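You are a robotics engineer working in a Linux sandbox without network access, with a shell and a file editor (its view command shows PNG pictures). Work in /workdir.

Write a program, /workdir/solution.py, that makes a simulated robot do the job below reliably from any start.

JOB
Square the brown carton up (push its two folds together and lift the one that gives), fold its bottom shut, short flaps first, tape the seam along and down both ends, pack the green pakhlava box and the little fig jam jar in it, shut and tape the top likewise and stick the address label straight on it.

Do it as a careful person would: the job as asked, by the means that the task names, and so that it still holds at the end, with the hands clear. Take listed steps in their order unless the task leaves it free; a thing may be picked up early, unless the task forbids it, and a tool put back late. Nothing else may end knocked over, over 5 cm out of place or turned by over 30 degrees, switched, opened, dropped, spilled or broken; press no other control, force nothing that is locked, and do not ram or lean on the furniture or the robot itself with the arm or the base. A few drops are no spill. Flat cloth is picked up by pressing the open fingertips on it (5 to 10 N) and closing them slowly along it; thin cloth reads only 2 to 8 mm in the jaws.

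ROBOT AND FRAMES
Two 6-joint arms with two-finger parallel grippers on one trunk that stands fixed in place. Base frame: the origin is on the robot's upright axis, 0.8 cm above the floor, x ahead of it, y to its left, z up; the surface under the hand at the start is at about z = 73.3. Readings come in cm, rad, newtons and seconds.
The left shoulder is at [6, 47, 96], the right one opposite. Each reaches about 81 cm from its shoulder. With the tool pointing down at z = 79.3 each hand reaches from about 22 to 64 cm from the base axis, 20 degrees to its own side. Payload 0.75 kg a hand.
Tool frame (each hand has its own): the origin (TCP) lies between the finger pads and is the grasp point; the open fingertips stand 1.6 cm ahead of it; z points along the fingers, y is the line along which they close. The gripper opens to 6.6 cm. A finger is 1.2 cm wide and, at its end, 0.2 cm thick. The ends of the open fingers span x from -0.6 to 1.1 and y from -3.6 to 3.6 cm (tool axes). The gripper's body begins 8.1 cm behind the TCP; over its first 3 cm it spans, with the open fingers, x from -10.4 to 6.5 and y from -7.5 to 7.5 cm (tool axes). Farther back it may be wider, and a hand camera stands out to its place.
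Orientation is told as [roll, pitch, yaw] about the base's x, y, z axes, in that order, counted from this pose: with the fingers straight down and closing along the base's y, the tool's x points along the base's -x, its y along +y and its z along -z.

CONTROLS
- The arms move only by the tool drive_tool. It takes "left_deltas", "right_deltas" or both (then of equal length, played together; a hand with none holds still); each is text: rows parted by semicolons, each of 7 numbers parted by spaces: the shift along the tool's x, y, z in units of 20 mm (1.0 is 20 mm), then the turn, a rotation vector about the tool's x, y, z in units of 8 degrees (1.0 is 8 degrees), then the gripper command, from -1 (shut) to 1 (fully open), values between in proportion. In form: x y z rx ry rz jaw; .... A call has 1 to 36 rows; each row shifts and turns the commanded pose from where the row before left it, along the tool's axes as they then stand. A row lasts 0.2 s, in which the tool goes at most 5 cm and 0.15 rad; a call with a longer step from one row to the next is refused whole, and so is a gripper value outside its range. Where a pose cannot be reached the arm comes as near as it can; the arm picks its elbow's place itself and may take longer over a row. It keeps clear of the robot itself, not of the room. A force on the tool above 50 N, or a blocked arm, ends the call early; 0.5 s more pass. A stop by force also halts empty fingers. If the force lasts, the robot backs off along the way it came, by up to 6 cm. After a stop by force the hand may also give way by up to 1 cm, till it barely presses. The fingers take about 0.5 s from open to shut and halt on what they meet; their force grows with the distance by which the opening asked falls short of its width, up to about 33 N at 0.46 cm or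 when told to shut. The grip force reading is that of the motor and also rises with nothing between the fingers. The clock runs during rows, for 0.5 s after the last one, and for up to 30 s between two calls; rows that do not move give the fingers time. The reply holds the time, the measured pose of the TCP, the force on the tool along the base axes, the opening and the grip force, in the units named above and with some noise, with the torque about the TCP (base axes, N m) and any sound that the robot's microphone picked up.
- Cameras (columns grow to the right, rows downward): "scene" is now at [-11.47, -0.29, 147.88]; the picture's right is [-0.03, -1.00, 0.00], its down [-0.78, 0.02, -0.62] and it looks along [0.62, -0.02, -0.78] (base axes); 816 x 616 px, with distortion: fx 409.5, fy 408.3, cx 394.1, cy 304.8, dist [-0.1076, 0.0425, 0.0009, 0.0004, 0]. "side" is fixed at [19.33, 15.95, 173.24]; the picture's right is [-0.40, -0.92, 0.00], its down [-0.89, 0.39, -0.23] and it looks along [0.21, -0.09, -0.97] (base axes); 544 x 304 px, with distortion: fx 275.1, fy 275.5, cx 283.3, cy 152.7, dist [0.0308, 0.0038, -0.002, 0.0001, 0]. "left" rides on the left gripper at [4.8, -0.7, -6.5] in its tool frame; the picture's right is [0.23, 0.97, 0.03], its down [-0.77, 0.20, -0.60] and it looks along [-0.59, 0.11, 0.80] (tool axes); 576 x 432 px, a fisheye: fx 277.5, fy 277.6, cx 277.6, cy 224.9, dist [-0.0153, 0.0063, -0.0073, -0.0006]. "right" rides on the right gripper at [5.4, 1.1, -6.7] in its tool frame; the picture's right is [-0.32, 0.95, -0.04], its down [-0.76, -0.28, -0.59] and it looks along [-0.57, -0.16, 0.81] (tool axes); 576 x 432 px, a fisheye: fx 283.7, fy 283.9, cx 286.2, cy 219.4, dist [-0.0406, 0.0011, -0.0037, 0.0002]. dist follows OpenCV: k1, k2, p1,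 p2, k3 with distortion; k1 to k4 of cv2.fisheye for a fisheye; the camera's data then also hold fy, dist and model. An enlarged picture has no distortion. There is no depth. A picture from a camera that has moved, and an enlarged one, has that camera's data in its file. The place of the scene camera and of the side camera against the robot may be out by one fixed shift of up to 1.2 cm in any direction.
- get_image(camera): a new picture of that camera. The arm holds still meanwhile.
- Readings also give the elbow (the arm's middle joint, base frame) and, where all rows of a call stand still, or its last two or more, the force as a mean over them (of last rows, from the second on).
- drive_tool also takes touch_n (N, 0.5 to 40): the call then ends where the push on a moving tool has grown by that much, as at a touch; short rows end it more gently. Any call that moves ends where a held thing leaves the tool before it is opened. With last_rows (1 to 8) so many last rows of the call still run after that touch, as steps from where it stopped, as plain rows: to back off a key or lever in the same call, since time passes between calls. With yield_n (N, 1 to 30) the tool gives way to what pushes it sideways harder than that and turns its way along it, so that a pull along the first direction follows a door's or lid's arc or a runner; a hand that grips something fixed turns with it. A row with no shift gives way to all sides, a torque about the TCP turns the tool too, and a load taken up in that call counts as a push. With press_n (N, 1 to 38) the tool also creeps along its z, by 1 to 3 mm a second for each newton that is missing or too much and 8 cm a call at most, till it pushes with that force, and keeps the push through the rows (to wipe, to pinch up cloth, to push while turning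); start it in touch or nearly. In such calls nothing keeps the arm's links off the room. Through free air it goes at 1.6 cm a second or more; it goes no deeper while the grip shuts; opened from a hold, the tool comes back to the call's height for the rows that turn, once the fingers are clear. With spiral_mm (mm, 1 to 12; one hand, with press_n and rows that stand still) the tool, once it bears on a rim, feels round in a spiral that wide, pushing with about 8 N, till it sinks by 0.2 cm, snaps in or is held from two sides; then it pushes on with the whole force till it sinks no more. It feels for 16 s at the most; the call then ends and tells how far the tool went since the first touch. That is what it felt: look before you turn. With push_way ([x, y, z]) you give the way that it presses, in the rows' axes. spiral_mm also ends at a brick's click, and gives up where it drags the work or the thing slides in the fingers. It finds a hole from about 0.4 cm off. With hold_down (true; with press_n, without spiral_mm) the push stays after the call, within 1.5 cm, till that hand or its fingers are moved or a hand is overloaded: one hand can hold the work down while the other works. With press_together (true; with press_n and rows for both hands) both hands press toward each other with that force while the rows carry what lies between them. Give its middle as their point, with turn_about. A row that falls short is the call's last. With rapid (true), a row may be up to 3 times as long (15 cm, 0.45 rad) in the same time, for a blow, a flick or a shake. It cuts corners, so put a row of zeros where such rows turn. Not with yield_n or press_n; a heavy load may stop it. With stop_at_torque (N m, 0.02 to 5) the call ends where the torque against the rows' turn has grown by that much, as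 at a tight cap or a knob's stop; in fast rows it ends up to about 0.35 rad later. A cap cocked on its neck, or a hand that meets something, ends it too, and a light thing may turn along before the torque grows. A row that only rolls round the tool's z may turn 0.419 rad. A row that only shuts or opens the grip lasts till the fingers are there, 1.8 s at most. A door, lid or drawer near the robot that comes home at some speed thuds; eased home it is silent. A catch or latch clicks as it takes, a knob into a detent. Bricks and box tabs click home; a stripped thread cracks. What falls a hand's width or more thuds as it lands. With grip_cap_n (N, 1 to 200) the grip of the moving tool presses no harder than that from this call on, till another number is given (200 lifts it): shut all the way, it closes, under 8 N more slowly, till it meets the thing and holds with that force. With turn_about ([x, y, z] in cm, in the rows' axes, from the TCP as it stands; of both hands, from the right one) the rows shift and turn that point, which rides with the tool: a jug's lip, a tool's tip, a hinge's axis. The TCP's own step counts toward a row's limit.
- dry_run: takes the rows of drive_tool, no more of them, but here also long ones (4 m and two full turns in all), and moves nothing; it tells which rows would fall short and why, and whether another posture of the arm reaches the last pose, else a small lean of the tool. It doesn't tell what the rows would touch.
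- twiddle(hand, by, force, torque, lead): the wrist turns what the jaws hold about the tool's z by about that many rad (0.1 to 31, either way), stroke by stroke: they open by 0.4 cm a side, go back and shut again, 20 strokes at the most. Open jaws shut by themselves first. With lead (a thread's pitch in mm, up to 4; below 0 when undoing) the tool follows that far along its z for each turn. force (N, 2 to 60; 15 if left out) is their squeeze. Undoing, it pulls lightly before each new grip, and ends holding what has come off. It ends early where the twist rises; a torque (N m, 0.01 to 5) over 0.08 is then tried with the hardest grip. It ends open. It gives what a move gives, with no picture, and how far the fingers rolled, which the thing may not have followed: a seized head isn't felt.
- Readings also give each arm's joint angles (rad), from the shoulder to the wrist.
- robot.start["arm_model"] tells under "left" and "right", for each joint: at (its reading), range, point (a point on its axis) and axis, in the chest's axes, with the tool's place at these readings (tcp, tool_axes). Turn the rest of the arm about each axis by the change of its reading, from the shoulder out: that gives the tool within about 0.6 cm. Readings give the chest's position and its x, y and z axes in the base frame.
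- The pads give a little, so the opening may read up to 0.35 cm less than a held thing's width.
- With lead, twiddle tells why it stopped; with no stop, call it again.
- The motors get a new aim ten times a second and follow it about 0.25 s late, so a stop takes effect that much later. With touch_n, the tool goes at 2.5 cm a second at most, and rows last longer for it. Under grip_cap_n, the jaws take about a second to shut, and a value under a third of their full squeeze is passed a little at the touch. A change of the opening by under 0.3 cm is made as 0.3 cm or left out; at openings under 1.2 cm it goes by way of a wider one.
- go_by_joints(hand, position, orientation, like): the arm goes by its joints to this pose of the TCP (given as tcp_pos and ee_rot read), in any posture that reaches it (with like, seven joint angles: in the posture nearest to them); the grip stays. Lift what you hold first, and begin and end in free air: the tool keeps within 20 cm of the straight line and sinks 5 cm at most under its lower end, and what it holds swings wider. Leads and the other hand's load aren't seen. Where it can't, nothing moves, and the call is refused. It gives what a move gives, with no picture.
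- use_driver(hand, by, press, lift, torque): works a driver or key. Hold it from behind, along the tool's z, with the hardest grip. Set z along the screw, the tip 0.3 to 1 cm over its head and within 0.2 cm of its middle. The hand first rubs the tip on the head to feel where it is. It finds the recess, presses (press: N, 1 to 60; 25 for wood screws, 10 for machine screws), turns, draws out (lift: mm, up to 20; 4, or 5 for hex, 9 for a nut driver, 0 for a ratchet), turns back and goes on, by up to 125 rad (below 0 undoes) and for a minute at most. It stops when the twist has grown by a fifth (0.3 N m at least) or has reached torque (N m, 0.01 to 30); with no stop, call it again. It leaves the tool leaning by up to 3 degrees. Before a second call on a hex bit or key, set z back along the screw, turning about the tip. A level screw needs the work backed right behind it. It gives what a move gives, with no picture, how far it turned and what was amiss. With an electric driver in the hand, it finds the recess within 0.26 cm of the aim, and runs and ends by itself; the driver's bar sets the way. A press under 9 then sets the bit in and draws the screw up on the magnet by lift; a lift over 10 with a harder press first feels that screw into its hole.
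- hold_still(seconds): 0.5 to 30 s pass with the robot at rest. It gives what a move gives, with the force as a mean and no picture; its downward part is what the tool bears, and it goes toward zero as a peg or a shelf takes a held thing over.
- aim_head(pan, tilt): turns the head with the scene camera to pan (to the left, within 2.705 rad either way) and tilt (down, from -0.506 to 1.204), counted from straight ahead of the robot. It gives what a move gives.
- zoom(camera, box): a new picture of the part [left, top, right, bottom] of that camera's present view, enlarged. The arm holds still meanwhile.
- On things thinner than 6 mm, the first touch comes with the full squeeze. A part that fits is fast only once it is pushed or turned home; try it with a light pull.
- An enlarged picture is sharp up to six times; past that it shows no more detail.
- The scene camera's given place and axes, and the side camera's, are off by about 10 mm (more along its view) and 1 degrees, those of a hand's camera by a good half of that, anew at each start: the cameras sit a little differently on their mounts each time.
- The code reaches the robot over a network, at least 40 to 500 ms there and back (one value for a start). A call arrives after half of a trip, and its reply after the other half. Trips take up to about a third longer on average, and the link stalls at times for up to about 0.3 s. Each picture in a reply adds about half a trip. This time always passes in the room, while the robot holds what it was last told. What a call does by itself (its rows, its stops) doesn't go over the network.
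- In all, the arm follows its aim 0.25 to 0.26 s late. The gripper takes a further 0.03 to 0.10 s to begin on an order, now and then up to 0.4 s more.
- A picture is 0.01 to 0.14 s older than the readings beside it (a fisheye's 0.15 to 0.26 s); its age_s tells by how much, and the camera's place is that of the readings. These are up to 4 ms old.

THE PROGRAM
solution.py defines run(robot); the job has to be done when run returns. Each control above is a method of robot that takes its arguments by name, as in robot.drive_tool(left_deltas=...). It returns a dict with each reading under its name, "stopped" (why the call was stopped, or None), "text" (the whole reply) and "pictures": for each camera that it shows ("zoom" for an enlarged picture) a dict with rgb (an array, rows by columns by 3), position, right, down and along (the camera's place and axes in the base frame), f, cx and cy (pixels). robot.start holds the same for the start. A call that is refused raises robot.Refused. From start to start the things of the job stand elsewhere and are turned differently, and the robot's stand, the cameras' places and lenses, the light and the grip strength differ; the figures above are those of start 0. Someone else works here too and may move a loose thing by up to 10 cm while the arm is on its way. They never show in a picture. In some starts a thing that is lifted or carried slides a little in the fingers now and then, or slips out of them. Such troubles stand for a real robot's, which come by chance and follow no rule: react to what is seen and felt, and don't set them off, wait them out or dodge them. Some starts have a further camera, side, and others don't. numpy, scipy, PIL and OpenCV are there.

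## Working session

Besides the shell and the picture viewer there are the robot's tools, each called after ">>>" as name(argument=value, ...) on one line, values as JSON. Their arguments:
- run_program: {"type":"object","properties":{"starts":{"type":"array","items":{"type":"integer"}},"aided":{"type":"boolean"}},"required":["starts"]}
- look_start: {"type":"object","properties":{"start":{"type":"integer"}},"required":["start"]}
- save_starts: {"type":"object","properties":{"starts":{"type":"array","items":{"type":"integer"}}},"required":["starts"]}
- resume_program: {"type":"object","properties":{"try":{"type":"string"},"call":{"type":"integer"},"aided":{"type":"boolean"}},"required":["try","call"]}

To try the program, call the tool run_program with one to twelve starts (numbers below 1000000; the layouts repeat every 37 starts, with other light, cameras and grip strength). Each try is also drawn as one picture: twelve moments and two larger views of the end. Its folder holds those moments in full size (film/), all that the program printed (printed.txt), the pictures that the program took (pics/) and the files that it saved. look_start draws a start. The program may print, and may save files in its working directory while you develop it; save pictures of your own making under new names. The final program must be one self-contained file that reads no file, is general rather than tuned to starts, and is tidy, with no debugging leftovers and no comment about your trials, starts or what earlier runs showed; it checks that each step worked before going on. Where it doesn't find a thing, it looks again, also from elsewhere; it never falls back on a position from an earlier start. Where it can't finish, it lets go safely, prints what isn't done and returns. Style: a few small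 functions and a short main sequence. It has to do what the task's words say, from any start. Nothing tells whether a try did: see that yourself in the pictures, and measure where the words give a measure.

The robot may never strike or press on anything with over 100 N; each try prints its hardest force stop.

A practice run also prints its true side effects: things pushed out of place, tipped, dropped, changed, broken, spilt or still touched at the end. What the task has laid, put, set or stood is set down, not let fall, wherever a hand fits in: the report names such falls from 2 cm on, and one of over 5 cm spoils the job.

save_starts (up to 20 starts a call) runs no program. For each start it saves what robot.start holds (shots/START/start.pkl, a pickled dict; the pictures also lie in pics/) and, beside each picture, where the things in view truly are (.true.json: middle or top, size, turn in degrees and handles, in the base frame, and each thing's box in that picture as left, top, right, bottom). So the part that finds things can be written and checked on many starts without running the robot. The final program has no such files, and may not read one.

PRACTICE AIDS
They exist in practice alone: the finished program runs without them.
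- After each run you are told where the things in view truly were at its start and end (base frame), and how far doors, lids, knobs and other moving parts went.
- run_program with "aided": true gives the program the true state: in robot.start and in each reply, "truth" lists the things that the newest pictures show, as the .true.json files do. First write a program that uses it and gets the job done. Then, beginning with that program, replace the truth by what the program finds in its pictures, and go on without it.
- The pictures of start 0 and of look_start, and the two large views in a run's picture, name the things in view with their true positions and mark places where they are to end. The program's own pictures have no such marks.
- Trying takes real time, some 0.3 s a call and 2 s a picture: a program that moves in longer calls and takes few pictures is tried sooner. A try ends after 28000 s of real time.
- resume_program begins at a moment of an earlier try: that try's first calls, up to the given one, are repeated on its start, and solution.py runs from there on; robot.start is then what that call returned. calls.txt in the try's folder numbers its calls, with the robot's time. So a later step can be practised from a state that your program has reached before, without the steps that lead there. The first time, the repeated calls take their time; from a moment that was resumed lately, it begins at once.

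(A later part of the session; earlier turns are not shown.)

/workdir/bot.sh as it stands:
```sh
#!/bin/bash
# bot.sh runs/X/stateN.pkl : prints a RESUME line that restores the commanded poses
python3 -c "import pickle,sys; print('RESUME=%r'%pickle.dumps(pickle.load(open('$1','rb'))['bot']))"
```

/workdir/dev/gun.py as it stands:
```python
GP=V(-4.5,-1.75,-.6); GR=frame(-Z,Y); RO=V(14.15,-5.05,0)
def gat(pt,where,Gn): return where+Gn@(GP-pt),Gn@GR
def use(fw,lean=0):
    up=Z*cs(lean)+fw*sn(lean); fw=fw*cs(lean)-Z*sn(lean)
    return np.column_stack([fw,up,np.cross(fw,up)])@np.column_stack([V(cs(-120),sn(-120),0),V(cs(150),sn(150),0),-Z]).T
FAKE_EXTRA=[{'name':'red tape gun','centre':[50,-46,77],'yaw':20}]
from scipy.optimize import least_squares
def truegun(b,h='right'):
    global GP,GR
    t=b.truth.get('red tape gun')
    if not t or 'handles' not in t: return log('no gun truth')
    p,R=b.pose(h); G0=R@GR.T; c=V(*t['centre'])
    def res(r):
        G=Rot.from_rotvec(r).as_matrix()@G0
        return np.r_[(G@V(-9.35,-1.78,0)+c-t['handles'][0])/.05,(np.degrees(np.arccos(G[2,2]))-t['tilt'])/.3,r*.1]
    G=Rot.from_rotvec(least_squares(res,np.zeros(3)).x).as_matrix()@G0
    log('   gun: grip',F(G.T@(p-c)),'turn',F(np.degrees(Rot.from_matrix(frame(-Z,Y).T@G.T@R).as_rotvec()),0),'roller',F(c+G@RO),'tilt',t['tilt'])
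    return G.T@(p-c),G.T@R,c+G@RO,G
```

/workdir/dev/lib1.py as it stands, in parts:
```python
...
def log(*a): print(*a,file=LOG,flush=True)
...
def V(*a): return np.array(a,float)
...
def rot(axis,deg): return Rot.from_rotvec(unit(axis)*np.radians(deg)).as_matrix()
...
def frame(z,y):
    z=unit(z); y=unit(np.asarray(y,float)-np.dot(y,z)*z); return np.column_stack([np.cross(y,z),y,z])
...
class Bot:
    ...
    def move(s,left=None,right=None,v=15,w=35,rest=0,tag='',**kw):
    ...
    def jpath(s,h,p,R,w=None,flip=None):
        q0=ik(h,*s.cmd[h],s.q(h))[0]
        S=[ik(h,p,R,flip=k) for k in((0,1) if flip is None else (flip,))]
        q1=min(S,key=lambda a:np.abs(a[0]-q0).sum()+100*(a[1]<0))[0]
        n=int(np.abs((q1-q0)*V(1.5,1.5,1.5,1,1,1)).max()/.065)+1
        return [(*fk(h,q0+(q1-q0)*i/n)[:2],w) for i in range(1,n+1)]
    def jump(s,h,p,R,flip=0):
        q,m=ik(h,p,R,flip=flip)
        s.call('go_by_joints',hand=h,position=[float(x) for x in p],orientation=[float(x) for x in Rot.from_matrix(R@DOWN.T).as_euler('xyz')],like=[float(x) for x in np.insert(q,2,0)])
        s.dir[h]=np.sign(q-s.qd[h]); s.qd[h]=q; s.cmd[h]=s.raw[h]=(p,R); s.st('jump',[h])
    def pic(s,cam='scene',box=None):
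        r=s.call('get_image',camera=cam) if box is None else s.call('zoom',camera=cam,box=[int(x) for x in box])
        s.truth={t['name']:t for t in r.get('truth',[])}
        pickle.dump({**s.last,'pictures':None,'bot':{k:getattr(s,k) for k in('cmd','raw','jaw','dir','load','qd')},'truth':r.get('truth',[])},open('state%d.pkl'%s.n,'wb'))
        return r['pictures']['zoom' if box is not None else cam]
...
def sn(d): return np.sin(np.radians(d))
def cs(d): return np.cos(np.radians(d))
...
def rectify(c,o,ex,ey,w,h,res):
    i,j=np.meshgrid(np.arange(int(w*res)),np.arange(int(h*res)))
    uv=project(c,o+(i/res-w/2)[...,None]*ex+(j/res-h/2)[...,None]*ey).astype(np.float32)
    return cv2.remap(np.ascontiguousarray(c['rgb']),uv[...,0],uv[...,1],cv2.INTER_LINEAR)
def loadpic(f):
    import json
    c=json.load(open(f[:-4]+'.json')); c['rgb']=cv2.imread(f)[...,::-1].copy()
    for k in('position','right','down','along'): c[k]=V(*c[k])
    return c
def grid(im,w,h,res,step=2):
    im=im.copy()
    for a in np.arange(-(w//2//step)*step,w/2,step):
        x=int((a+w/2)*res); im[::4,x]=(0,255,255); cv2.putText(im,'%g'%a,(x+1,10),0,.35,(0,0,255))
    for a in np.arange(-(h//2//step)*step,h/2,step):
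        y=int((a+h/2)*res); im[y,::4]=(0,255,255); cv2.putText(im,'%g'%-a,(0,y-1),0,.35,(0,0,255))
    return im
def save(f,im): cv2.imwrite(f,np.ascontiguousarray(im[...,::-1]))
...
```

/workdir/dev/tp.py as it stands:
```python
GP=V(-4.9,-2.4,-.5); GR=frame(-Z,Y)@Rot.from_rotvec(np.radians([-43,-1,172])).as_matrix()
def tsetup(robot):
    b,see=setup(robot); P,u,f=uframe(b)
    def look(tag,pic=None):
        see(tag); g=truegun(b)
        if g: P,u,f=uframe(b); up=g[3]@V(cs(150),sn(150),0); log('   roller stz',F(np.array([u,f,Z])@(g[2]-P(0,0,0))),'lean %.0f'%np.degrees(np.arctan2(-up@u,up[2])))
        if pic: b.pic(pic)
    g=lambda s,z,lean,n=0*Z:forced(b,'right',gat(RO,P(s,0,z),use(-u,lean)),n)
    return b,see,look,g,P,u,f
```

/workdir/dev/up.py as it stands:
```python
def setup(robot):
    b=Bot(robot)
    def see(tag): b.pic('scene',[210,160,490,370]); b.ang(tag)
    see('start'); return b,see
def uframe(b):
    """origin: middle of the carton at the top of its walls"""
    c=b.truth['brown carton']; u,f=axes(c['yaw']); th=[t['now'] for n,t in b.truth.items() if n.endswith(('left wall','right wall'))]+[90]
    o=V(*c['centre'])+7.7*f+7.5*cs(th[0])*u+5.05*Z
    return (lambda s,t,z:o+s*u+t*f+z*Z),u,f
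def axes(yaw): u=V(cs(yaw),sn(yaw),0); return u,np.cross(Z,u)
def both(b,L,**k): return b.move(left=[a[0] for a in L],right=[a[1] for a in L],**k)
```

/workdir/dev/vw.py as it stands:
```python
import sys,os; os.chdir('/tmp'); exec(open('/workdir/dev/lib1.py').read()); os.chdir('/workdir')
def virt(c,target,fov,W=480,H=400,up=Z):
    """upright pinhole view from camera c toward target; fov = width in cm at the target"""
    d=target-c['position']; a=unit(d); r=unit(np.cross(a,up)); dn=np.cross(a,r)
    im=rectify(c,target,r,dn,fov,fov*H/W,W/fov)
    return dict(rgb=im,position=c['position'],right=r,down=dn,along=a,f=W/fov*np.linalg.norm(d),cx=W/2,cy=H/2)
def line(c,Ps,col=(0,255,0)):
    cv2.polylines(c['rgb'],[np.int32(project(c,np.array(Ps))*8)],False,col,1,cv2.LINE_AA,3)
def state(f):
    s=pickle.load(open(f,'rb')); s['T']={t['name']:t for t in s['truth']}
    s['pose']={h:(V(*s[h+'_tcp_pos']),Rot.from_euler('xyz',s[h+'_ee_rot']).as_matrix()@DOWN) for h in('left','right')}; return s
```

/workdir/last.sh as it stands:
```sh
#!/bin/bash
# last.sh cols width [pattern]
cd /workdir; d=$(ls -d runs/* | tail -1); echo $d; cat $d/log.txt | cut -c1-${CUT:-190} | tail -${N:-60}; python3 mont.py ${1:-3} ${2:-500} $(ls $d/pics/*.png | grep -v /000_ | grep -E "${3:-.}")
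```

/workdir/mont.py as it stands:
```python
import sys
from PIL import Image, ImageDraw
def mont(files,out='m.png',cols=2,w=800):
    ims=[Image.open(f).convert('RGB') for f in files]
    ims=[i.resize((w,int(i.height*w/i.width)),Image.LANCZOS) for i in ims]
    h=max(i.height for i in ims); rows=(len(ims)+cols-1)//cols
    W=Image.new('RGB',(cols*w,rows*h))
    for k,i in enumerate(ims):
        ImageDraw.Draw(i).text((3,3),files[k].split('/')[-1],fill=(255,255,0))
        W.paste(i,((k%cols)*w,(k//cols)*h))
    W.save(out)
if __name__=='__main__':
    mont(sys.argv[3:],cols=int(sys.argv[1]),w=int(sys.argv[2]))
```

View /workdir/m.png

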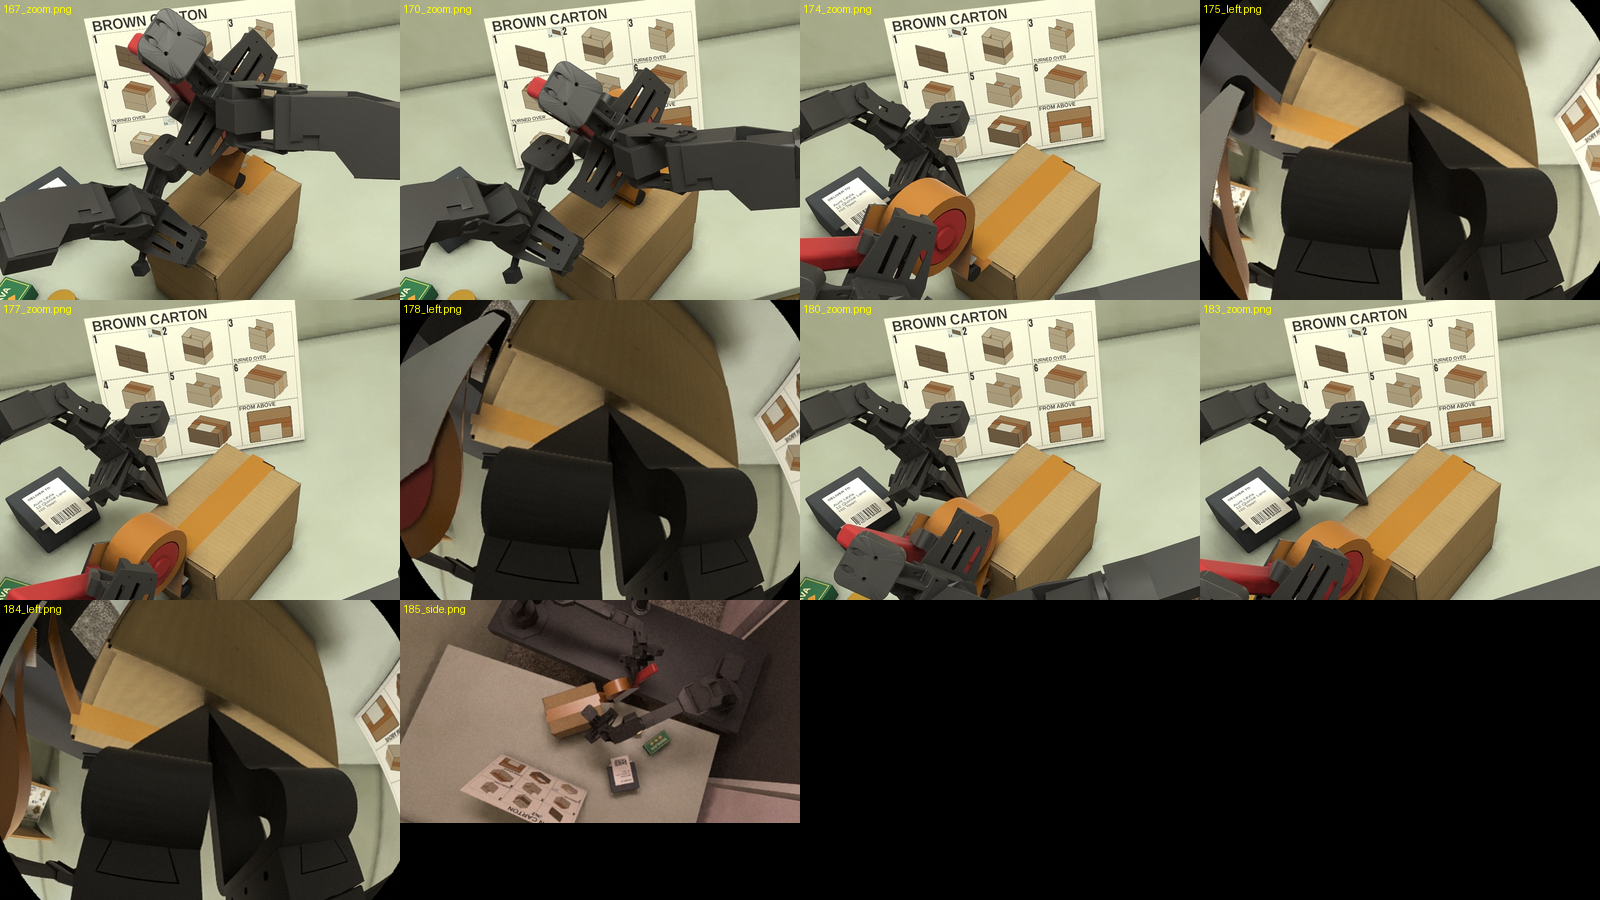

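```bash
cd /workdir
tail -4 runs/035_start3/calls.txt
cat > dev/e19.py <<'E'
def run(robot):
    b,see,look,g,P,u,f=tsetup(robot)
    b.move(right=[g(-15,-1,35),g(-11,-1,35)],v=4); look('on wall')
    b.move(right=[g(-11,-6,35)],v=4); look('down','left')
    b.move(right=[g(-11,-6,20)],v=4,w=15); look('lean 20')
    b.move(right=[g(-11.5,-6,5)],v=4,w=15); look('lean 5','left')
    b.move(right=[g(-12.5,-6,-10)],v=4,w=15); look('lean -10','left')
    b.move(right=[g(-19,-4,10)],v=4); look('off','left'); b.pic('side')
E
cat dev/lib1.py dev/up.py dev/gun.py dev/tp.py dev/e19.py > solution.py; ./bot.sh runs/035_start3/state15.pkl >> solution.py; python3 dev/fake.py 3 runs/035_start3/state15.pkl
```

```text
143 233.2 s drive_tool
144 233.3 s zoom
145 233.4 s get_image
146 233.5 s get_image
fake ok
```

>>> resume_program(try="035_start3", call=143, aided=true)

```text
start 3: the program ran to its end; ended at 248 s after 18 calls; force stops 0; side effects: pc carton back bottom is still touched; pc gun is still touched; picture: runs/036_start3/film.png
truly, at the start (base frame, cm): brown carton middle [39.1, -11.7, 74.3], turned -72.0 degrees; green pakhlava box middle [34.1, 31.5, 75.9], turned -30.0 degrees; brown carton inside top [34.8, -13.1, 82.0], turned -72.0 degrees; little fig jam jar middle [32.5, 20.8, 76.7], turned -97.0 degrees; address label middle [51.8, 21.5, 81.7], turned -56.0 degrees; brown carton left bottom flap middle [29.9, -10.9, 75.0], turned to 0.0 degrees (shut 90.0, open 0.0); brown carton left wall middle [38.0, -8.4, 75.0], turned to 2.0 degrees (shut 90.0, open 0.0); brown carton front bottom flap middle [30.6, -14.4, 74.3], turned to 0.0 degrees (shut 90.0, open 0.0); brown carton left top flap middle [46.1, -5.8, 75.0], turned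 to 0.0 degrees (shut 90.0, open 0.0); brown carton front top flap middle [47.5, -9.0, 74.3], turned to 0.0 degrees (shut 90.0, open 0.0); brown carton back bottom flap middle [35.2, -28.7, 75.2], turned to 0.0 degrees (shut 90.0, open 0.0); brown carton back wall middle [43.6, -26.0, 75.2], turned to 178.0 degrees (shut 90.0, open 0.0); label feeder middle [54.0, 22.9, 77.9], turned -56.0 degrees; brown carton back top flap middle [52.1, -23.3, 75.2], turned to 0.0 degrees (shut 90.0, open 0.0)
truly, at the end (base frame, cm): brown carton middle [31.2, -12.3, 86.8], turned -47.0 degrees; green pakhlava box middle [34.1, 31.5, 75.9], turned -30.0 degrees; brown carton inside top [36.9, -7.1, 91.3], turned -47.0 degrees; little fig jam jar middle [32.5, 20.8, 76.7], turned -97.0 degrees; address label middle [51.8, 21.5, 81.7], turned -56.0 degrees; brown carton back bottom flap middle [40.1, -4.9, 91.9], turned to 90.3 degrees (shut 90.0, open 0.0); red tape gun middle [20.6, 10.6, 101.8], turned -48.0 degrees; brown carton left bottom flap middle [32.0, -2.0, 91.5], turned to 90.0 degrees (shut 90.0, open 0.0); brown carton back wall middle [43.0, -2.3, 86.8], turned to 92.4 degrees (shut 90.0, open 0.0); brown carton left wall middle [29.5, 0.9, 86.8], turned to 87.6 degrees (shut 90.0, open 0.0); brown carton front bottom flap middle [34.0, -9.7, 91.9], turned to 90.3 degrees (shut 90.0, open 0.0); brown carton right bottom flap middle [42.2, -12.6, 91.5], turned to 90.0 degrees (shut 90.0, open 0.0); brown carton back top flap middle [43.0, -2.3, 77.9], turned to -0.3 degrees (shut 90.0, open 0.0); brown carton left top flap middle [29.5, 0.9, 78.3], turned to 0.0 degrees (shut 90.0, open 0.0); brown carton right wall middle [44.7, -15.5, 86.8], turned to 87.6 degrees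 (shut 90.0, open 0.0); brown carton front top flap middle [31.4, -12.2, 77.9], turned to 2.5 degrees (shut 90.0, open 0.0)
truly, parts that move: brown carton left bottom flap turns from 90 (shut) to 0 (open) degrees: 0 at the start, 0 to 90.1 on the way, 90 at the end; brown carton left wall turns from 90 (shut) to 0 (open) degrees: 2 at the start, 2 to 87.7 on the way, 87.6 at the end; brown carton front bottom flap turns from 90 (shut) to 0 (open) degrees: 0 at the start, 0 to 90.4 on the way, 90.3 at the end; brown carton left top flap turns from 90 (shut) to 0 (open) degrees: 0 at the start, 0 to 0 on the way, 0 at the end; brown carton front top flap turns from 90 (shut) to 0 (open) degrees: 0 at the start, 0 to 2.5 on the way, 2.5 at the end; brown carton back bottom flap turns from 90 (shut) to 0 (open) degrees: 0 at the start, 0 to 90.3 on the way, 90.3 at the end; brown carton back wall turns from 90 (shut) to 0 (open) degrees: 178 at the start, 92.3 to 178 on the way, 92.4 at the end; brown carton back top flap turns from 90 (shut) to 0 (open) degrees: 0 at the start, -0.3 to 2 on the way, -0.3 at the end
```

```bash
cd /workdir && N=60 CUT=120 ./last.sh 3 520 'left|side' | grep -v 'gun: grip'
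```

```text
runs/036_start3
  1 TRUTH start 31.3,-12.2,86.8 -47.0 90 bb=90 bf=90 bl=90 br=90 tb=0 tf=1 wb=92 wl=87 wr=87
2  r p 17.6,13.6,101.8 e -1.4,0.6,0.4 F -5,22,-5 w 2.19
   TEXT ['heard: rip']
  3 TRUTH on wall 31.2,-12.3,86.8 -47.0 90 bb=90 bf=90 bl=90 br=90 tb=0 tf=2 wb=92 wl=87 wr=87
   roller stz -12.8,0.1,-1.6 lean 31
4  r p 17.4,13.7,96.5 e -1.6,0.7,0.2 F -4,2,2 w 2.19
   TEXT ['heard: rip']
  5 TRUTH down 31.2,-12.3,86.8 -47.0 90 bb=90 bf=90 bl=90 br=90 tb=0 tf=2 wb=92 wl=87 wr=87
   roller stz -12.8,-0.1,-6.5 lean 33
7  r p 20.0,11.1,100.0 e -1.2,0.5,-0.1 F -2,17,-6 w 2.19
  8 TRUTH lean 20 31.2,-12.3,86.8 -47.0 90 bb=90 bf=90 bl=90 br=90 tb=0 tf=2 wb=92 wl=87 wr=87
   roller stz -13.0,-0.1,-6.9 lean 16
9  r p 22.3,8.7,103.1 e -1.4,0.7,0.1 F -3,15,-4 w 2.19
  10 TRUTH lean 5 31.2,-12.3,86.8 -47.0 90 bb=90 bf=90 bl=90 br=90 tb=0 tf=2 wb=92 wl=87 wr=87
   roller stz -13.6,0.0,-6.1 lean 2
12  r p 24.6,6.0,105.3 e -1.7,0.8,0.6 F -2,14,0 w 2.19
  13 TRUTH lean -10 31.2,-12.3,86.8 -47.0 90 bb=90 bf=90 bl=90 br=90 tb=0 tf=2 wb=92 wl=87 wr=87
   roller stz -15.2,-0.1,-5.2 lean -14
15  r p 17.5,14.6,104.1 e -0.1,0.1,-0.0 F 2,-15,-5 w 2.19
  16 TRUTH off 31.2,-12.3,86.8 -47.0 90 bb=90 bf=90 bl=90 br=90 tb=0 tf=2 wb=92 wl=87 wr=87
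   roller stz -19.7,0.1,-4.4 lean 7
```

View /workdir/m.png

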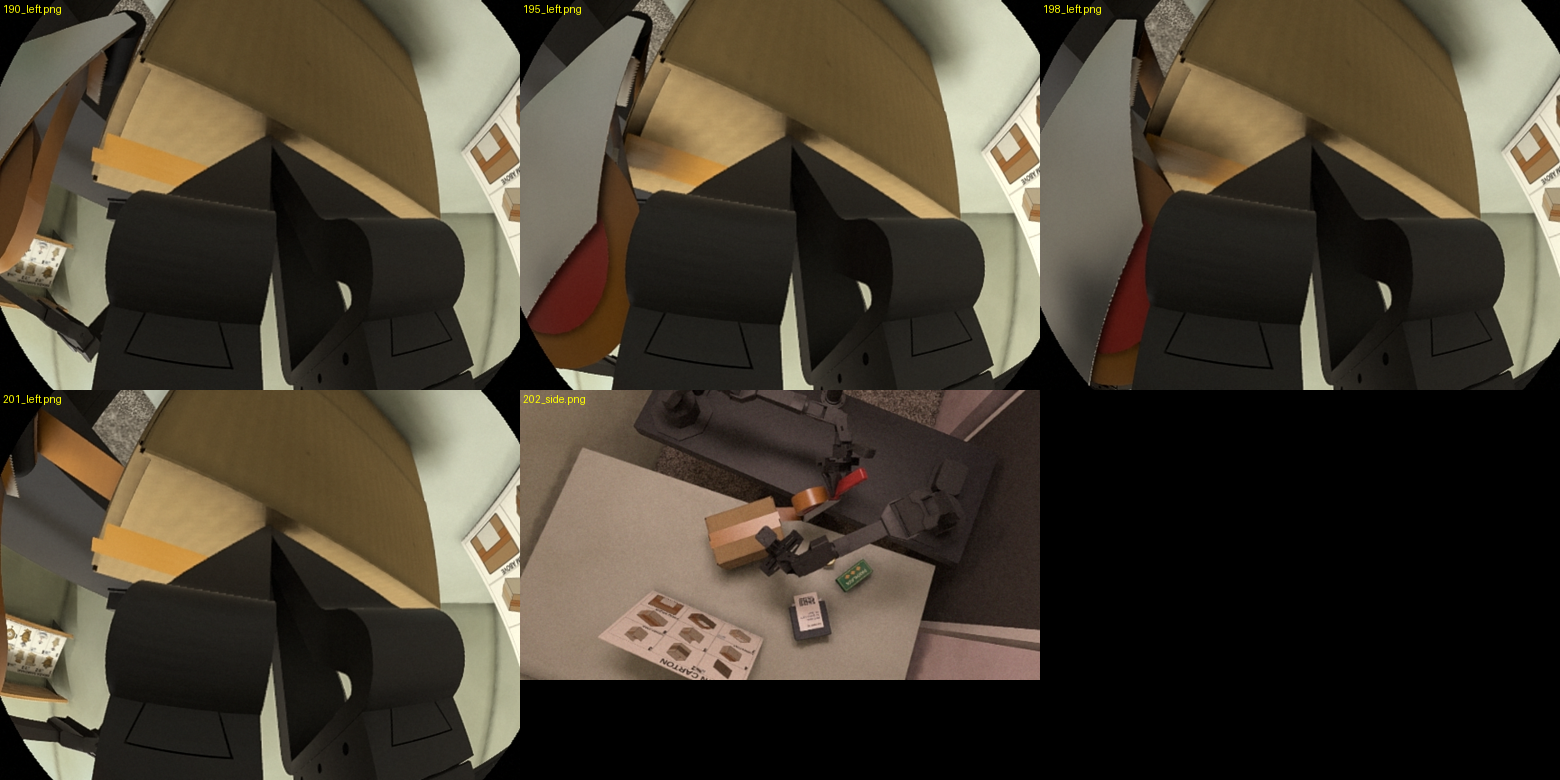

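```bash
cd /workdir
python3 - <<'E'
exec(open('dev/vw.py').read()); exec(open('dev/gun.py').read()); exec(open('dev/up.py').read()); exec(open('dev/tp.py').read())
ims=[]
for n,pic in((5,190),(13,198),(16,201)):
    s=state(f'runs/036_start3/state{n}.pkl')
    class B: truth=s['T']; pose=lambda h:s['pose'][h]
    _,_,ro,G=truegun(B); c=loadpic(f'runs/036_start3/pics/{pic}_left.png')
    up=G@V(cs(150),sn(150),0); fw=G@V(cs(-120),sn(-120),0)
    ims.append(grid(rectify(c,ro-2.6*G[:,2]+4*up,fw,-up,20,22,24),20,22,24))
save('m.png',np.hstack(ims))
E
```

```text
(no output)
```

View /workdir/m.png

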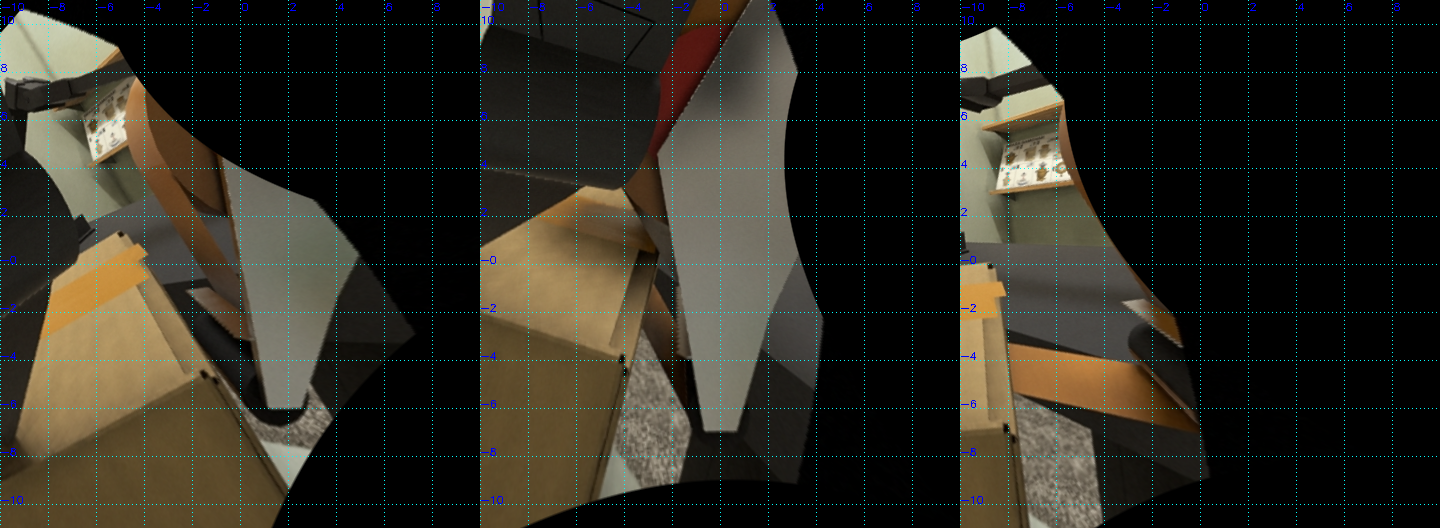

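```bash
cd /workdir && cat > dev/e20.py <<'E'
def run(robot):
    b,see,look,g,P,u,f=tsetup(robot)
    def go(*a,v=4,w=20):
        b.move(right=[g(*a)],v=v,w=w); b.pic('left'); log('  ',a)
    go(-14.5,-7,15); go(-13.5,-10,22); go(-13,-13,25); go(-20,-13,0); go(-24,-8,-30); go(-30,-4,-50); b.pic('side')
E
cat dev/lib1.py dev/up.py dev/gun.py dev/tp.py dev/e20.py > solution.py; ./bot.sh runs/036_start3/state16.pkl >> solution.py; python3 dev/fake.py 3 runs/036_start3/state16.pkl
```

```text
fake ok
```

>>> resume_program(try="036_start3", call=158, aided=false)

```text
start 3: the program crashed; ended at 248 s after 1 calls; force stops 0; side effects: pc carton back bottom is still touched; pc gun is still touched; picture: runs/037_start3/film.png
truly, at the start (base frame, cm): brown carton middle [39.1, -11.7, 74.3], turned -72.0 degrees; green pakhlava box middle [34.1, 31.5, 75.9], turned -30.0 degrees; brown carton inside top [34.8, -13.1, 82.0], turned -72.0 degrees; little fig jam jar middle [32.5, 20.8, 76.7], turned -97.0 degrees; address label middle [51.8, 21.5, 81.7], turned -56.0 degrees; brown carton left bottom flap middle [29.9, -10.9, 75.0], turned to 0.0 degrees (shut 90.0, open 0.0); brown carton left wall middle [38.0, -8.4, 75.0], turned to 2.0 degrees (shut 90.0, open 0.0); brown carton front bottom flap middle [30.6, -14.4, 74.3], turned to 0.0 degrees (shut 90.0, open 0.0); brown carton left top flap middle [46.1, -5.8, 75.0], turned to 0.0 degrees (shut 90.0, open 0.0); brown carton front top flap middle [47.5, -9.0, 74.3], turned to 0.0 degrees (shut 90.0, open 0.0); brown carton back bottom flap middle [35.2, -28.7, 75.2], turned to 0.0 degrees (shut 90.0, open 0.0); brown carton back wall middle [43.6, -26.0, 75.2], turned to 178.0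 degrees (shut 90.0, open 0.0); label feeder middle [54.0, 22.9, 77.9], turned -56.0 degrees; brown carton back top flap middle [52.1, -23.3, 75.2], turned to 0.0 degrees (shut 90.0, open 0.0)
truly, at the end (base frame, cm): brown carton middle [31.2, -12.3, 86.8], turned -47.0 degrees; green pakhlava box middle [34.1, 31.5, 75.9], turned -30.0 degrees; brown carton inside top [36.9, -7.1, 91.3], turned -47.0 degrees; little fig jam jar middle [32.5, 20.8, 76.7], turned -97.0 degrees; address label middle [51.8, 21.5, 81.7], turned -56.0 degrees; brown carton back bottom flap middle [40.1, -4.9, 91.9], turned to 90.3 degrees (shut 90.0, open 0.0); red tape gun middle [20.6, 10.6, 101.8], turned -48.0 degrees; brown carton left bottom flap middle [32.0, -2.0, 91.5], turned to 90.0 degrees (shut 90.0, open 0.0); brown carton back wall middle [43.0, -2.3, 86.8], turned to 92.4 degrees (shut 90.0, open 0.0); brown carton left wall middle [29.5, 0.9, 86.8], turned to 87.6 degrees (shut 90.0, open 0.0); brown carton front bottom flap middle [34.0, -9.7, 91.9], turned to 90.3 degrees (shut 90.0, open 0.0); brown carton right bottom flap middle [42.2, -12.6, 91.5], turned to 90.0 degrees (shut 90.0, open 0.0); brown carton back top flap middle [43.0, -2.3, 77.9], turned to -0.3 degrees (shut 90.0, open 0.0); brown carton left top flap middle [29.5, 0.9, 78.3], turned to 0.0 degrees (shut 90.0, open 0.0); brown carton right wall middle [44.7, -15.5, 86.8], turned to 87.6 degrees (shut 90.0, open 0.0); brown carton front top flap middle [31.4, -12.2, 77.9], turned to 2.5 degrees (shut 90.0, open 0.0)
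truly, parts that move: brown carton left bottom flap turns from 90 (shut) to 0 (open) degrees: 0 at the start, 0 to 90 on the way, 90 at the end; brown carton left wall turns from 90 (shut) to 0 (open) degrees: 2 at the start, 2 to 87.6 on the way, 87.6 at the end; brown carton front bottom flap turns from 90 (shut) to 0 (open) degrees: 0 at the start, 0 to 90.3 on the way, 90.3 at the end; brown carton left top flap turns from 90 (shut) to 0 (open) degrees: 0 at the start, 0 to 0 on the way, 0 at the end; brown carton front top flap turns from 90 (shut) to 0 (open) degrees: 0 at the start, 0 to 2.5 on the way, 2.5 at the end; brown carton back bottom flap turns from 90 (shut) to 0 (open) degrees: 0 at the start, 0 to 90.3 on the way, 90.3 at the end; brown carton back wall turns from 90 (shut) to 0 (open) degrees: 178 at the start, 92.4 to 178 on the way, 92.4 at the end; brown carton back top flap turns from 90 (shut) to 0 (open) degrees: 0 at the start, -0.3 to 0.4 on the way, -0.3 at the end
Traceback (most recent call last):
  File "solution.py", line 201, in run
    b,see,look,g,P,u,f=tsetup(robot)
                       ~~~~~~^^^^^^^
  File "solution.py", line 193, in tsetup
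    b,see=setup(robot); P,u,f=uframe(b)
                              ~~~~~~^^^
  File "solution.py", line 168, in uframe
    c=b.truth['brown carton']; u,f=axes(c['yaw']); th=[t['now'] for n,t in b.truth.items() if n.endswith(('left wall','right wall'))]+[90]
      ~~~~~~~^^^^^^^^^^^^^^^^
KeyError: 'brown carton'
```

>>> resume_program(try="036_start3", call=158, aided=true)

```text
start 3: the program ran to its end; ended at 260 s after 14 calls; force stops 0; side effects: pc carton back bottom is still touched; pc gun is still touched; picture: runs/038_start3/film.png
truly, at the start (base frame, cm): brown carton middle [39.1, -11.7, 74.3], turned -72.0 degrees; green pakhlava box middle [34.1, 31.5, 75.9], turned -30.0 degrees; brown carton inside top [34.8, -13.1, 82.0], turned -72.0 degrees; little fig jam jar middle [32.5, 20.8, 76.7], turned -97.0 degrees; address label middle [51.8, 21.5, 81.7], turned -56.0 degrees; brown carton left bottom flap middle [29.9, -10.9, 75.0], turned to 0.0 degrees (shut 90.0, open 0.0); brown carton left wall middle [38.0, -8.4, 75.0], turned to 2.0 degrees (shut 90.0, open 0.0); brown carton front bottom flap middle [30.6, -14.4, 74.3], turned to 0.0 degrees (shut 90.0, open 0.0); brown carton left top flap middle [46.1, -5.8, 75.0], turned to 0.0 degrees (shut 90.0, open 0.0); brown carton front top flap middle [47.5, -9.0, 74.3], turned to 0.0 degrees (shut 90.0, open 0.0); brown carton back bottom flap middle [35.2, -28.7, 75.2], turned to 0.0 degrees (shut 90.0, open 0.0); brown carton back wall middle [43.6, -26.0, 75.2], turned to 178.0 degrees (shut 90.0, open 0.0); label feeder middle [54.0, 22.9, 77.9], turned -56.0 degrees; brown carton back top flap middle [52.1, -23.3, 75.2], turned to 0.0 degrees (shut 90.0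, open 0.0)
truly, at the end (base frame, cm): brown carton middle [31.2, -12.3, 86.8], turned -47.0 degrees; green pakhlava box middle [34.1, 31.5, 75.9], turned -30.0 degrees; brown carton inside top [36.9, -7.1, 91.3], turned -47.0 degrees; little fig jam jar middle [32.5, 20.8, 76.7], turned -97.0 degrees; address label middle [51.8, 21.5, 81.7], turned -56.0 degrees; brown carton back bottom flap middle [40.1, -4.9, 91.9], turned to 90.2 degrees (shut 90.0, open 0.0); red tape gun middle [23.9, 7.8, 99.4], turned 121.0 degrees; brown carton left bottom flap middle [32.0, -2.0, 91.5], turned to 89.9 degrees (shut 90.0, open 0.0); brown carton back wall middle [43.0, -2.3, 86.8], turned to 92.4 degrees (shut 90.0, open 0.0); brown carton left wall middle [29.5, 0.9, 86.8], turned to 87.6 degrees (shut 90.0, open 0.0); brown carton front bottom flap middle [34.0, -9.7, 91.9], turned to 90.2 degrees (shut 90.0, open 0.0); brown carton right bottom flap middle [42.2, -12.6, 91.5], turned to 89.9 degrees (shut 90.0, open 0.0); brown carton back top flap middle [43.0, -2.3, 77.9], turned to -0.3 degrees (shut 90.0, open 0.0); brown carton left top flap middle [29.5, 0.9, 78.3], turned to 0.0 degrees (shut 90.0, open 0.0); brown carton right wall middle [44.7, -15.5, 86.8], turned to 87.6 degrees (shut 90.0, open 0.0); brown carton front top flap middle [31.4, -12.2, 77.9], turned to 2.5 degrees (shut 90.0, open 0.0)
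truly, parts that move: brown carton left bottom flap turns from 90 (shut) to 0 (open) degrees: 0 at the start, 0 to 90 on the way, 89.9 at the end; brown carton left wall turns from 90 (shut) to 0 (open) degrees: 2 at the start, 2 to 87.6 on the way, 87.6 at the end; brown carton front bottom flap turns from 90 (shut) to 0 (open) degrees: 0 at the start, 0 to 90.3 on the way, 90.2 at the end; brown carton left top flap turns from 90 (shut) to 0 (open) degrees: 0 at the start, 0 to 0 on the way, 0 at the end; brown carton front top flap turns from 90 (shut) to 0 (open) degrees: 0 at the start, 0 to 2.5 on the way, 2.5 at the end; brown carton back bottom flap turns from 90 (shut) to 0 (open) degrees: 0 at the start, 0 to 90.3 on the way, 90.2 at the end; brown carton back wall turns from 90 (shut) to 0 (open) degrees: 178 at the start, 92.4 to 178 on the way, 92.4 at the end; brown carton back top flap turns from 90 (shut) to 0 (open) degrees: 0 at the start, -0.3 to 0 on the way, -0.3 at the end
```

```bash
cd /workdir && N=60 CUT=120 ./last.sh 4 400 'left|side' | grep -v 'gun: grip'
```

```text
runs/038_start3
  1 TRUTH start 31.2,-12.3,86.8 -47.0 90 bb=90 bf=90 bl=90 br=90 tb=0 tf=2 wb=92 wl=87 wr=87
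2  r p 19.8,12.4,100.0 e 0.1,0.2,-0.2 F -1,17,-8 w 2.19
   (-14.5, -7, 15)
4  r p 19.2,12.8,95.8 e 0.1,0.0,0.1 F 1,-12,-3 w 2.19
   (-13.5, -10, 22)
6  r p 19.0,13.0,92.4 e 0.1,0.2,0.4 F 0,-6,-1 w 2.19
   (-13, -13, 25)
8  r p 18.8,13.0,96.6 e -0.0,0.0,-0.1 F -1,16,-8 w 2.19
   TEXT ['heard: snap']
   (-20, -13, 0)
10  r p 22.9,8.8,102.6 e 0.1,0.1,-0.3 F 0,13,-6 w 2.19
   (-24, -8, -30)
12  r p 23.3,8.5,104.6 e 0.2,0.1,-0.3 F 2,13,-5 w 2.19
   (-30, -4, -50)
```

View /workdir/m.png

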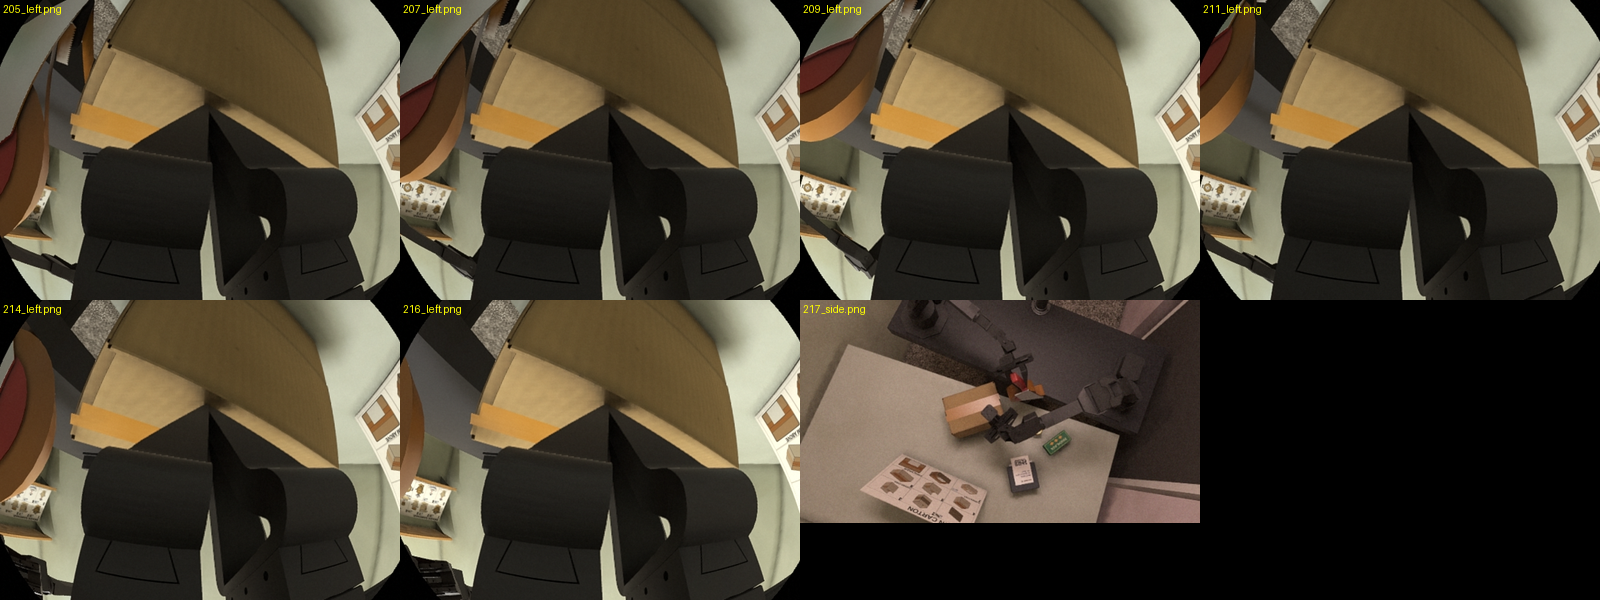

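```bash
cd /workdir
ls runs/038_start3/film/ runs/038_start3; python3 - <<'E'
import cv2
im=cv2.imread('/workdir/runs/038_start3/film.png'); print(im.shape); cv2.imwrite('/workdir/m.png',im[int(im.shape[0]*.55):])
E
```

```text
runs/038_start3:
calls.txt
film
film.png
log.txt
pics
printed.txt
rec.pkl
solution.py
state1.pkl
state11.pkl
state13.pkl
state14.pkl
state3.pkl
state5.pkl
state7.pkl
state9.pkl

runs/038_start3/film/:
00_244s.png
01_244s.png
02_244s.png
03_259s.png
04_259s.png
05_259s.png
06_259s.png
07_259s.png
08_259s.png
09_260s.png
10_260s.png
11_260s.png
(1000, 1280, 3)
```

View /workdir/m.png

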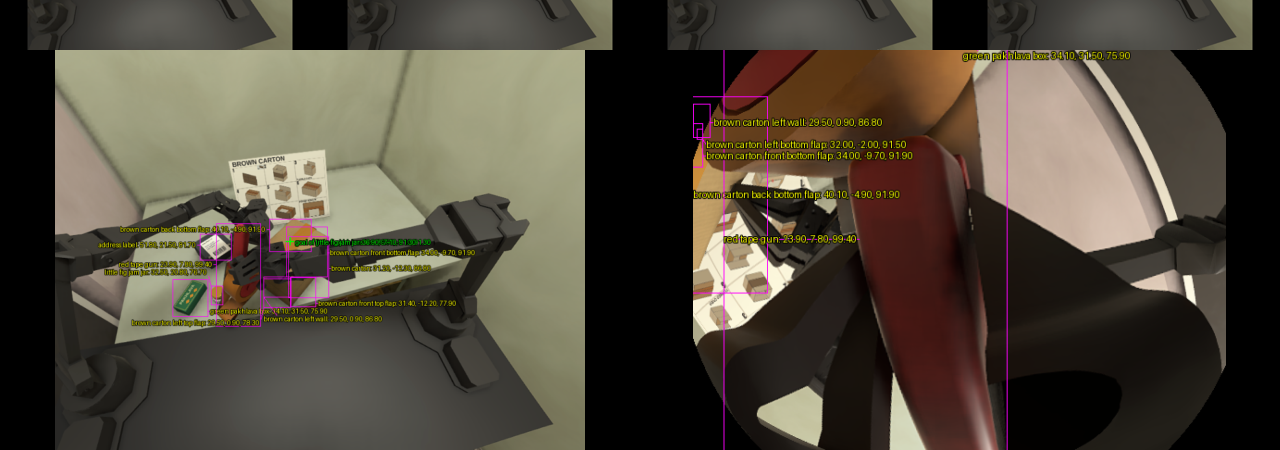

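```bash
cd /workdir && cat > dev/e21.py <<'E'
def run(robot):
    b,see,look,g,P,u,f=tsetup(robot)
    for a in[(s,-2,10) for s in(-19,-20.5,-22,-24,-26)]+[(-29,0,0),(-33,3,-10),(-33,3,-25),(-33,3,-40),(-33,3,-55),(-33,3,-70)]:
        b.move(right=[g(*a)],v=4,w=20); log('  ',a)
        if 'snap' in b.last['text']: break
    look('end','left'); b.pic('side')
    b.move(right=[g(-25,12,-10)],left=(b.cmd['left'][0]+5*Z-8*u+8*f,))
    p,R=gat(V(0,0,0),V(51.7,-49.8,77.1),rot(Z,35))
    b.move(right=b.jpath('right',p+15*Z,R,flip=0)); b.move(right=(p+.3*Z,),v=8); b.load['right']=0; b.move(right=[(p,R,5),(p,R,5),(p,R,5),(p,R,5),(p-12*R[:,2],)])
    see('done')
    R=frame(-u*cs(50)-Z*sn(50),-f); b.jump('right',P(20,0,-2),R); b.move(right=(None,None,6.6),rest=2); b.pic('right')
    R=frame(u*cs(50)-Z*sn(50),f); b.move(left=[(P(-20,0,5),R,6.6),(P(-20,0,-2),R,6.6)]); b.pic('left')
E
cat dev/lib1.py dev/up.py dev/gun.py dev/tp.py dev/e21.py > solution.py; ./bot.sh runs/036_start3/state16.pkl >> solution.py; python3 dev/fake.py 3 runs/036_start3/state16.pkl
```

```text
UNREACHABLE  right 0 [ 14.99  17.07 106.13] [ 1.71  0.9   0.55 -1.16  1.36  0.55] -0.011735546038034528
FAKE FAILED SystemError('reach') [(203, 'run'), (74, 'move')]
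```

```bash
cd /workdir && sed -i 's/(s,-2,10)/(s,-2,0)/; s/(-29,0,0),(-33,3,-10),/(-29,0,-10),/' dev/e21.py; cat dev/lib1.py dev/up.py dev/gun.py dev/tp.py dev/e21.py > solution.py; ./bot.sh runs/036_start3/state16.pkl >> solution.py; python3 dev/fake.py 3 runs/036_start3/state16.pkl
```

```text
UNREACHABLE  right 0 [ 14.75  17.37 107.67] [ 1.7   0.86  0.55 -1.08  1.32  0.64] -0.015683239325332464
FAKE FAILED SystemError('reach') [(203, 'run'), (74, 'move')]
```

```bash
cd /workdir && sed -i 's/,-24,-26)\]+\[(-29,0,-10),(-33,3,-25),/)]+[(-24,0,-5),(-26,2,-12),(-29,3,-25),/' dev/e21.py; cat dev/lib1.py dev/up.py dev/gun.py dev/tp.py dev/e21.py > solution.py; ./bot.sh runs/036_start3/state16.pkl >> solution.py; python3 dev/fake.py 3 runs/036_start3/state16.pkl
```

```text
UNREACHABLE  right 0 [ 17.74  12.51 121.44] [ 1.64  0.77  0.2  -0.91  1.46  0.37] -0.10853236863695911
FAKE FAILED SystemError('reach') [(206, 'run'), (74, 'move')]
```

```bash
cd /workdir && sed -i 's/g(-25,12,-10)/g(-20,6,-25),g(0,6,-10)/; s/,left=(b.cmd\[.left.\]\[0\]+5\*Z-8\*u+8\*f,))/)/; s/    p,R=gat/    b.move(left=(b.cmd["left"][0]+5*Z-8*u+8*f,)); p,R=gat/' dev/e21.py; cat dev/lib1.py dev/up.py dev/gun.py dev/tp.py dev/e21.py > solution.py; ./bot.sh runs/036_start3/state16.pkl >> solution.py; python3 dev/fake.py 3 runs/036_start3/state16.pkl
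```

```text
fake ok
```

>>> resume_program(try="036_start3", call=158, aided=true)

```text
start 3: the program ran to its end; ended at 276 s after 17 calls; force stops 0; side effects: none; picture: runs/039_start3/film.png
truly, at the start (base frame, cm): brown carton middle [39.1, -11.7, 74.3], turned -72.0 degrees; green pakhlava box middle [34.1, 31.5, 75.9], turned -30.0 degrees; brown carton inside top [34.8, -13.1, 82.0], turned -72.0 degrees; little fig jam jar middle [32.5, 20.8, 76.7], turned -97.0 degrees; address label middle [51.8, 21.5, 81.7], turned -56.0 degrees; brown carton left bottom flap middle [29.9, -10.9, 75.0], turned to 0.0 degrees (shut 90.0, open 0.0); brown carton left wall middle [38.0, -8.4, 75.0], turned to 2.0 degrees (shut 90.0, open 0.0); brown carton front bottom flap middle [30.6, -14.4, 74.3], turned to 0.0 degrees (shut 90.0, open 0.0); brown carton left top flap middle [46.1, -5.8, 75.0], turned to 0.0 degrees (shut 90.0, open 0.0); brown carton front top flap middle [47.5, -9.0, 74.3], turned to 0.0 degrees (shut 90.0, open 0.0); brown carton back bottom flap middle [35.2, -28.7, 75.2], turned to 0.0 degrees (shut 90.0, open 0.0); brown carton back wall middle [43.6, -26.0, 75.2], turned to 178.0 degrees (shut 90.0, open 0.0); label feeder middle [54.0, 22.9, 77.9], turned -56.0 degrees; brown carton back top flap middle [52.1, -23.3, 75.2], turned to 0.0 degrees (shut 90.0, open 0.0)
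truly, at the end (base frame, cm): brown carton middle [33.6, -12.6, 86.8], turned -41.0 degrees; green pakhlava box middle [34.1, 31.5, 75.9], turned -30.0 degrees; brown carton inside top [38.6, -6.7, 91.3], turned -41.0 degrees; little fig jam jar middle [32.5, 20.8, 76.7], turned -97.0 degrees; address label middle [51.8, 21.5, 81.7], turned -56.0 degrees; brown carton right wall middle [47.3, -14.2, 86.8], turned to 87.6 degrees (shut 90.0, open 0.0); brown carton left wall middle [30.4, 0.4, 86.8], turned to 87.6 degrees (shut 90.0, open 0.0); brown carton right bottom flap middle [44.5, -11.6, 91.5], turned to 89.9 degrees (shut 90.0, open 0.0); brown carton left bottom flap middle [33.2, -2.2, 91.5], turned to 89.9 degrees (shut 90.0, open 0.0); brown carton right top flap middle [47.3, -14.3, 78.3], turned to -0.0 degrees (shut 90.0, open 0.0); brown carton left top flap middle [30.4, 0.4, 78.3], turned to 0.0 degrees (shut 90.0, open 0.0); brown carton front bottom flap middle [36.1, -9.7, 91.9], turned to 90.3 degrees (shut 90.0, open 0.0); brown carton back bottom flap middle [41.6, -4.2, 91.9], turned to 90.2 degrees (shut 90.0, open 0.0); brown carton back wall middle [44.1, -1.3, 86.8], turned to 92.4 degrees (shut 90.0, open 0.0); brown carton front top flap middle [33.7, -12.5, 77.9], turned to 1.5 degrees (shut 90.0, open 0.0); brown carton back top flap middle [44.1, -1.4, 77.9], turned to 0.9 degrees (shut 90.0, open 0.0)
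truly, parts that move: brown carton left bottom flap turns from 90 (shut) to 0 (open) degrees: 0 at the start, 0 to 90 on the way, 89.9 at the end; brown carton left wall turns from 90 (shut) to 0 (open) degrees: 2 at the start, 2 to 87.6 on the way, 87.6 at the end; brown carton front bottom flap turns from 90 (shut) to 0 (open) degrees: 0 at the start, 0 to 90.3 on the way, 90.3 at the end; brown carton left top flap turns from 90 (shut) to 0 (open) degrees: 0 at the start, 0 to 0 on the way, 0 at the end; brown carton front top flap turns from 90 (shut) to 0 (open) degrees: 0 at the start, 0 to 2.5 on the way, 1.5 at the end; brown carton back bottom flap turns from 90 (shut) to 0 (open) degrees: 0 at the start, 0 to 90.3 on the way, 90.2 at the end; brown carton back wall turns from 90 (shut) to 0 (open) degrees: 178 at the start, 92.4 to 178 on the way, 92.4 at the end; brown carton back top flap turns from 90 (shut) to 0 (open) degrees: 0 at the start, -0.3 to 1.7 on the way, 0.9 at the end
```

```bash
cd /workdir && N=60 CUT=120 ./last.sh 4 400 'left|side|right' | grep -v ' [rl] p '
```

```text
runs/039_start3
  1 TRUTH start 31.2,-12.3,86.8 -47.0 90 bb=90 bf=90 bl=90 br=90 tb=0 tf=2 wb=92 wl=87 wr=87
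   (-19, -2, 0)
   TEXT ['heard: snap']
   (-20.5, -2, 0)
  4 TRUTH end 31.2,-12.3,86.8 -47.0 90 bb=90 bf=90 bl=90 br=90 tb=0 tf=2 wb=92 wl=87 wr=87
   gun: grip -4.8,-2.7,-0.4 turn -41,-3,171 roller 22.6,8.1,89.8 tilt 90
   roller stz -21.1,-0.0,-2.0 lean -2
  12 TRUTH done 33.6,-12.6,86.8 -41.0 90 bb=90 bf=90 bl=89 br=89 tb=0 wb=92 wl=87 wr=87
```

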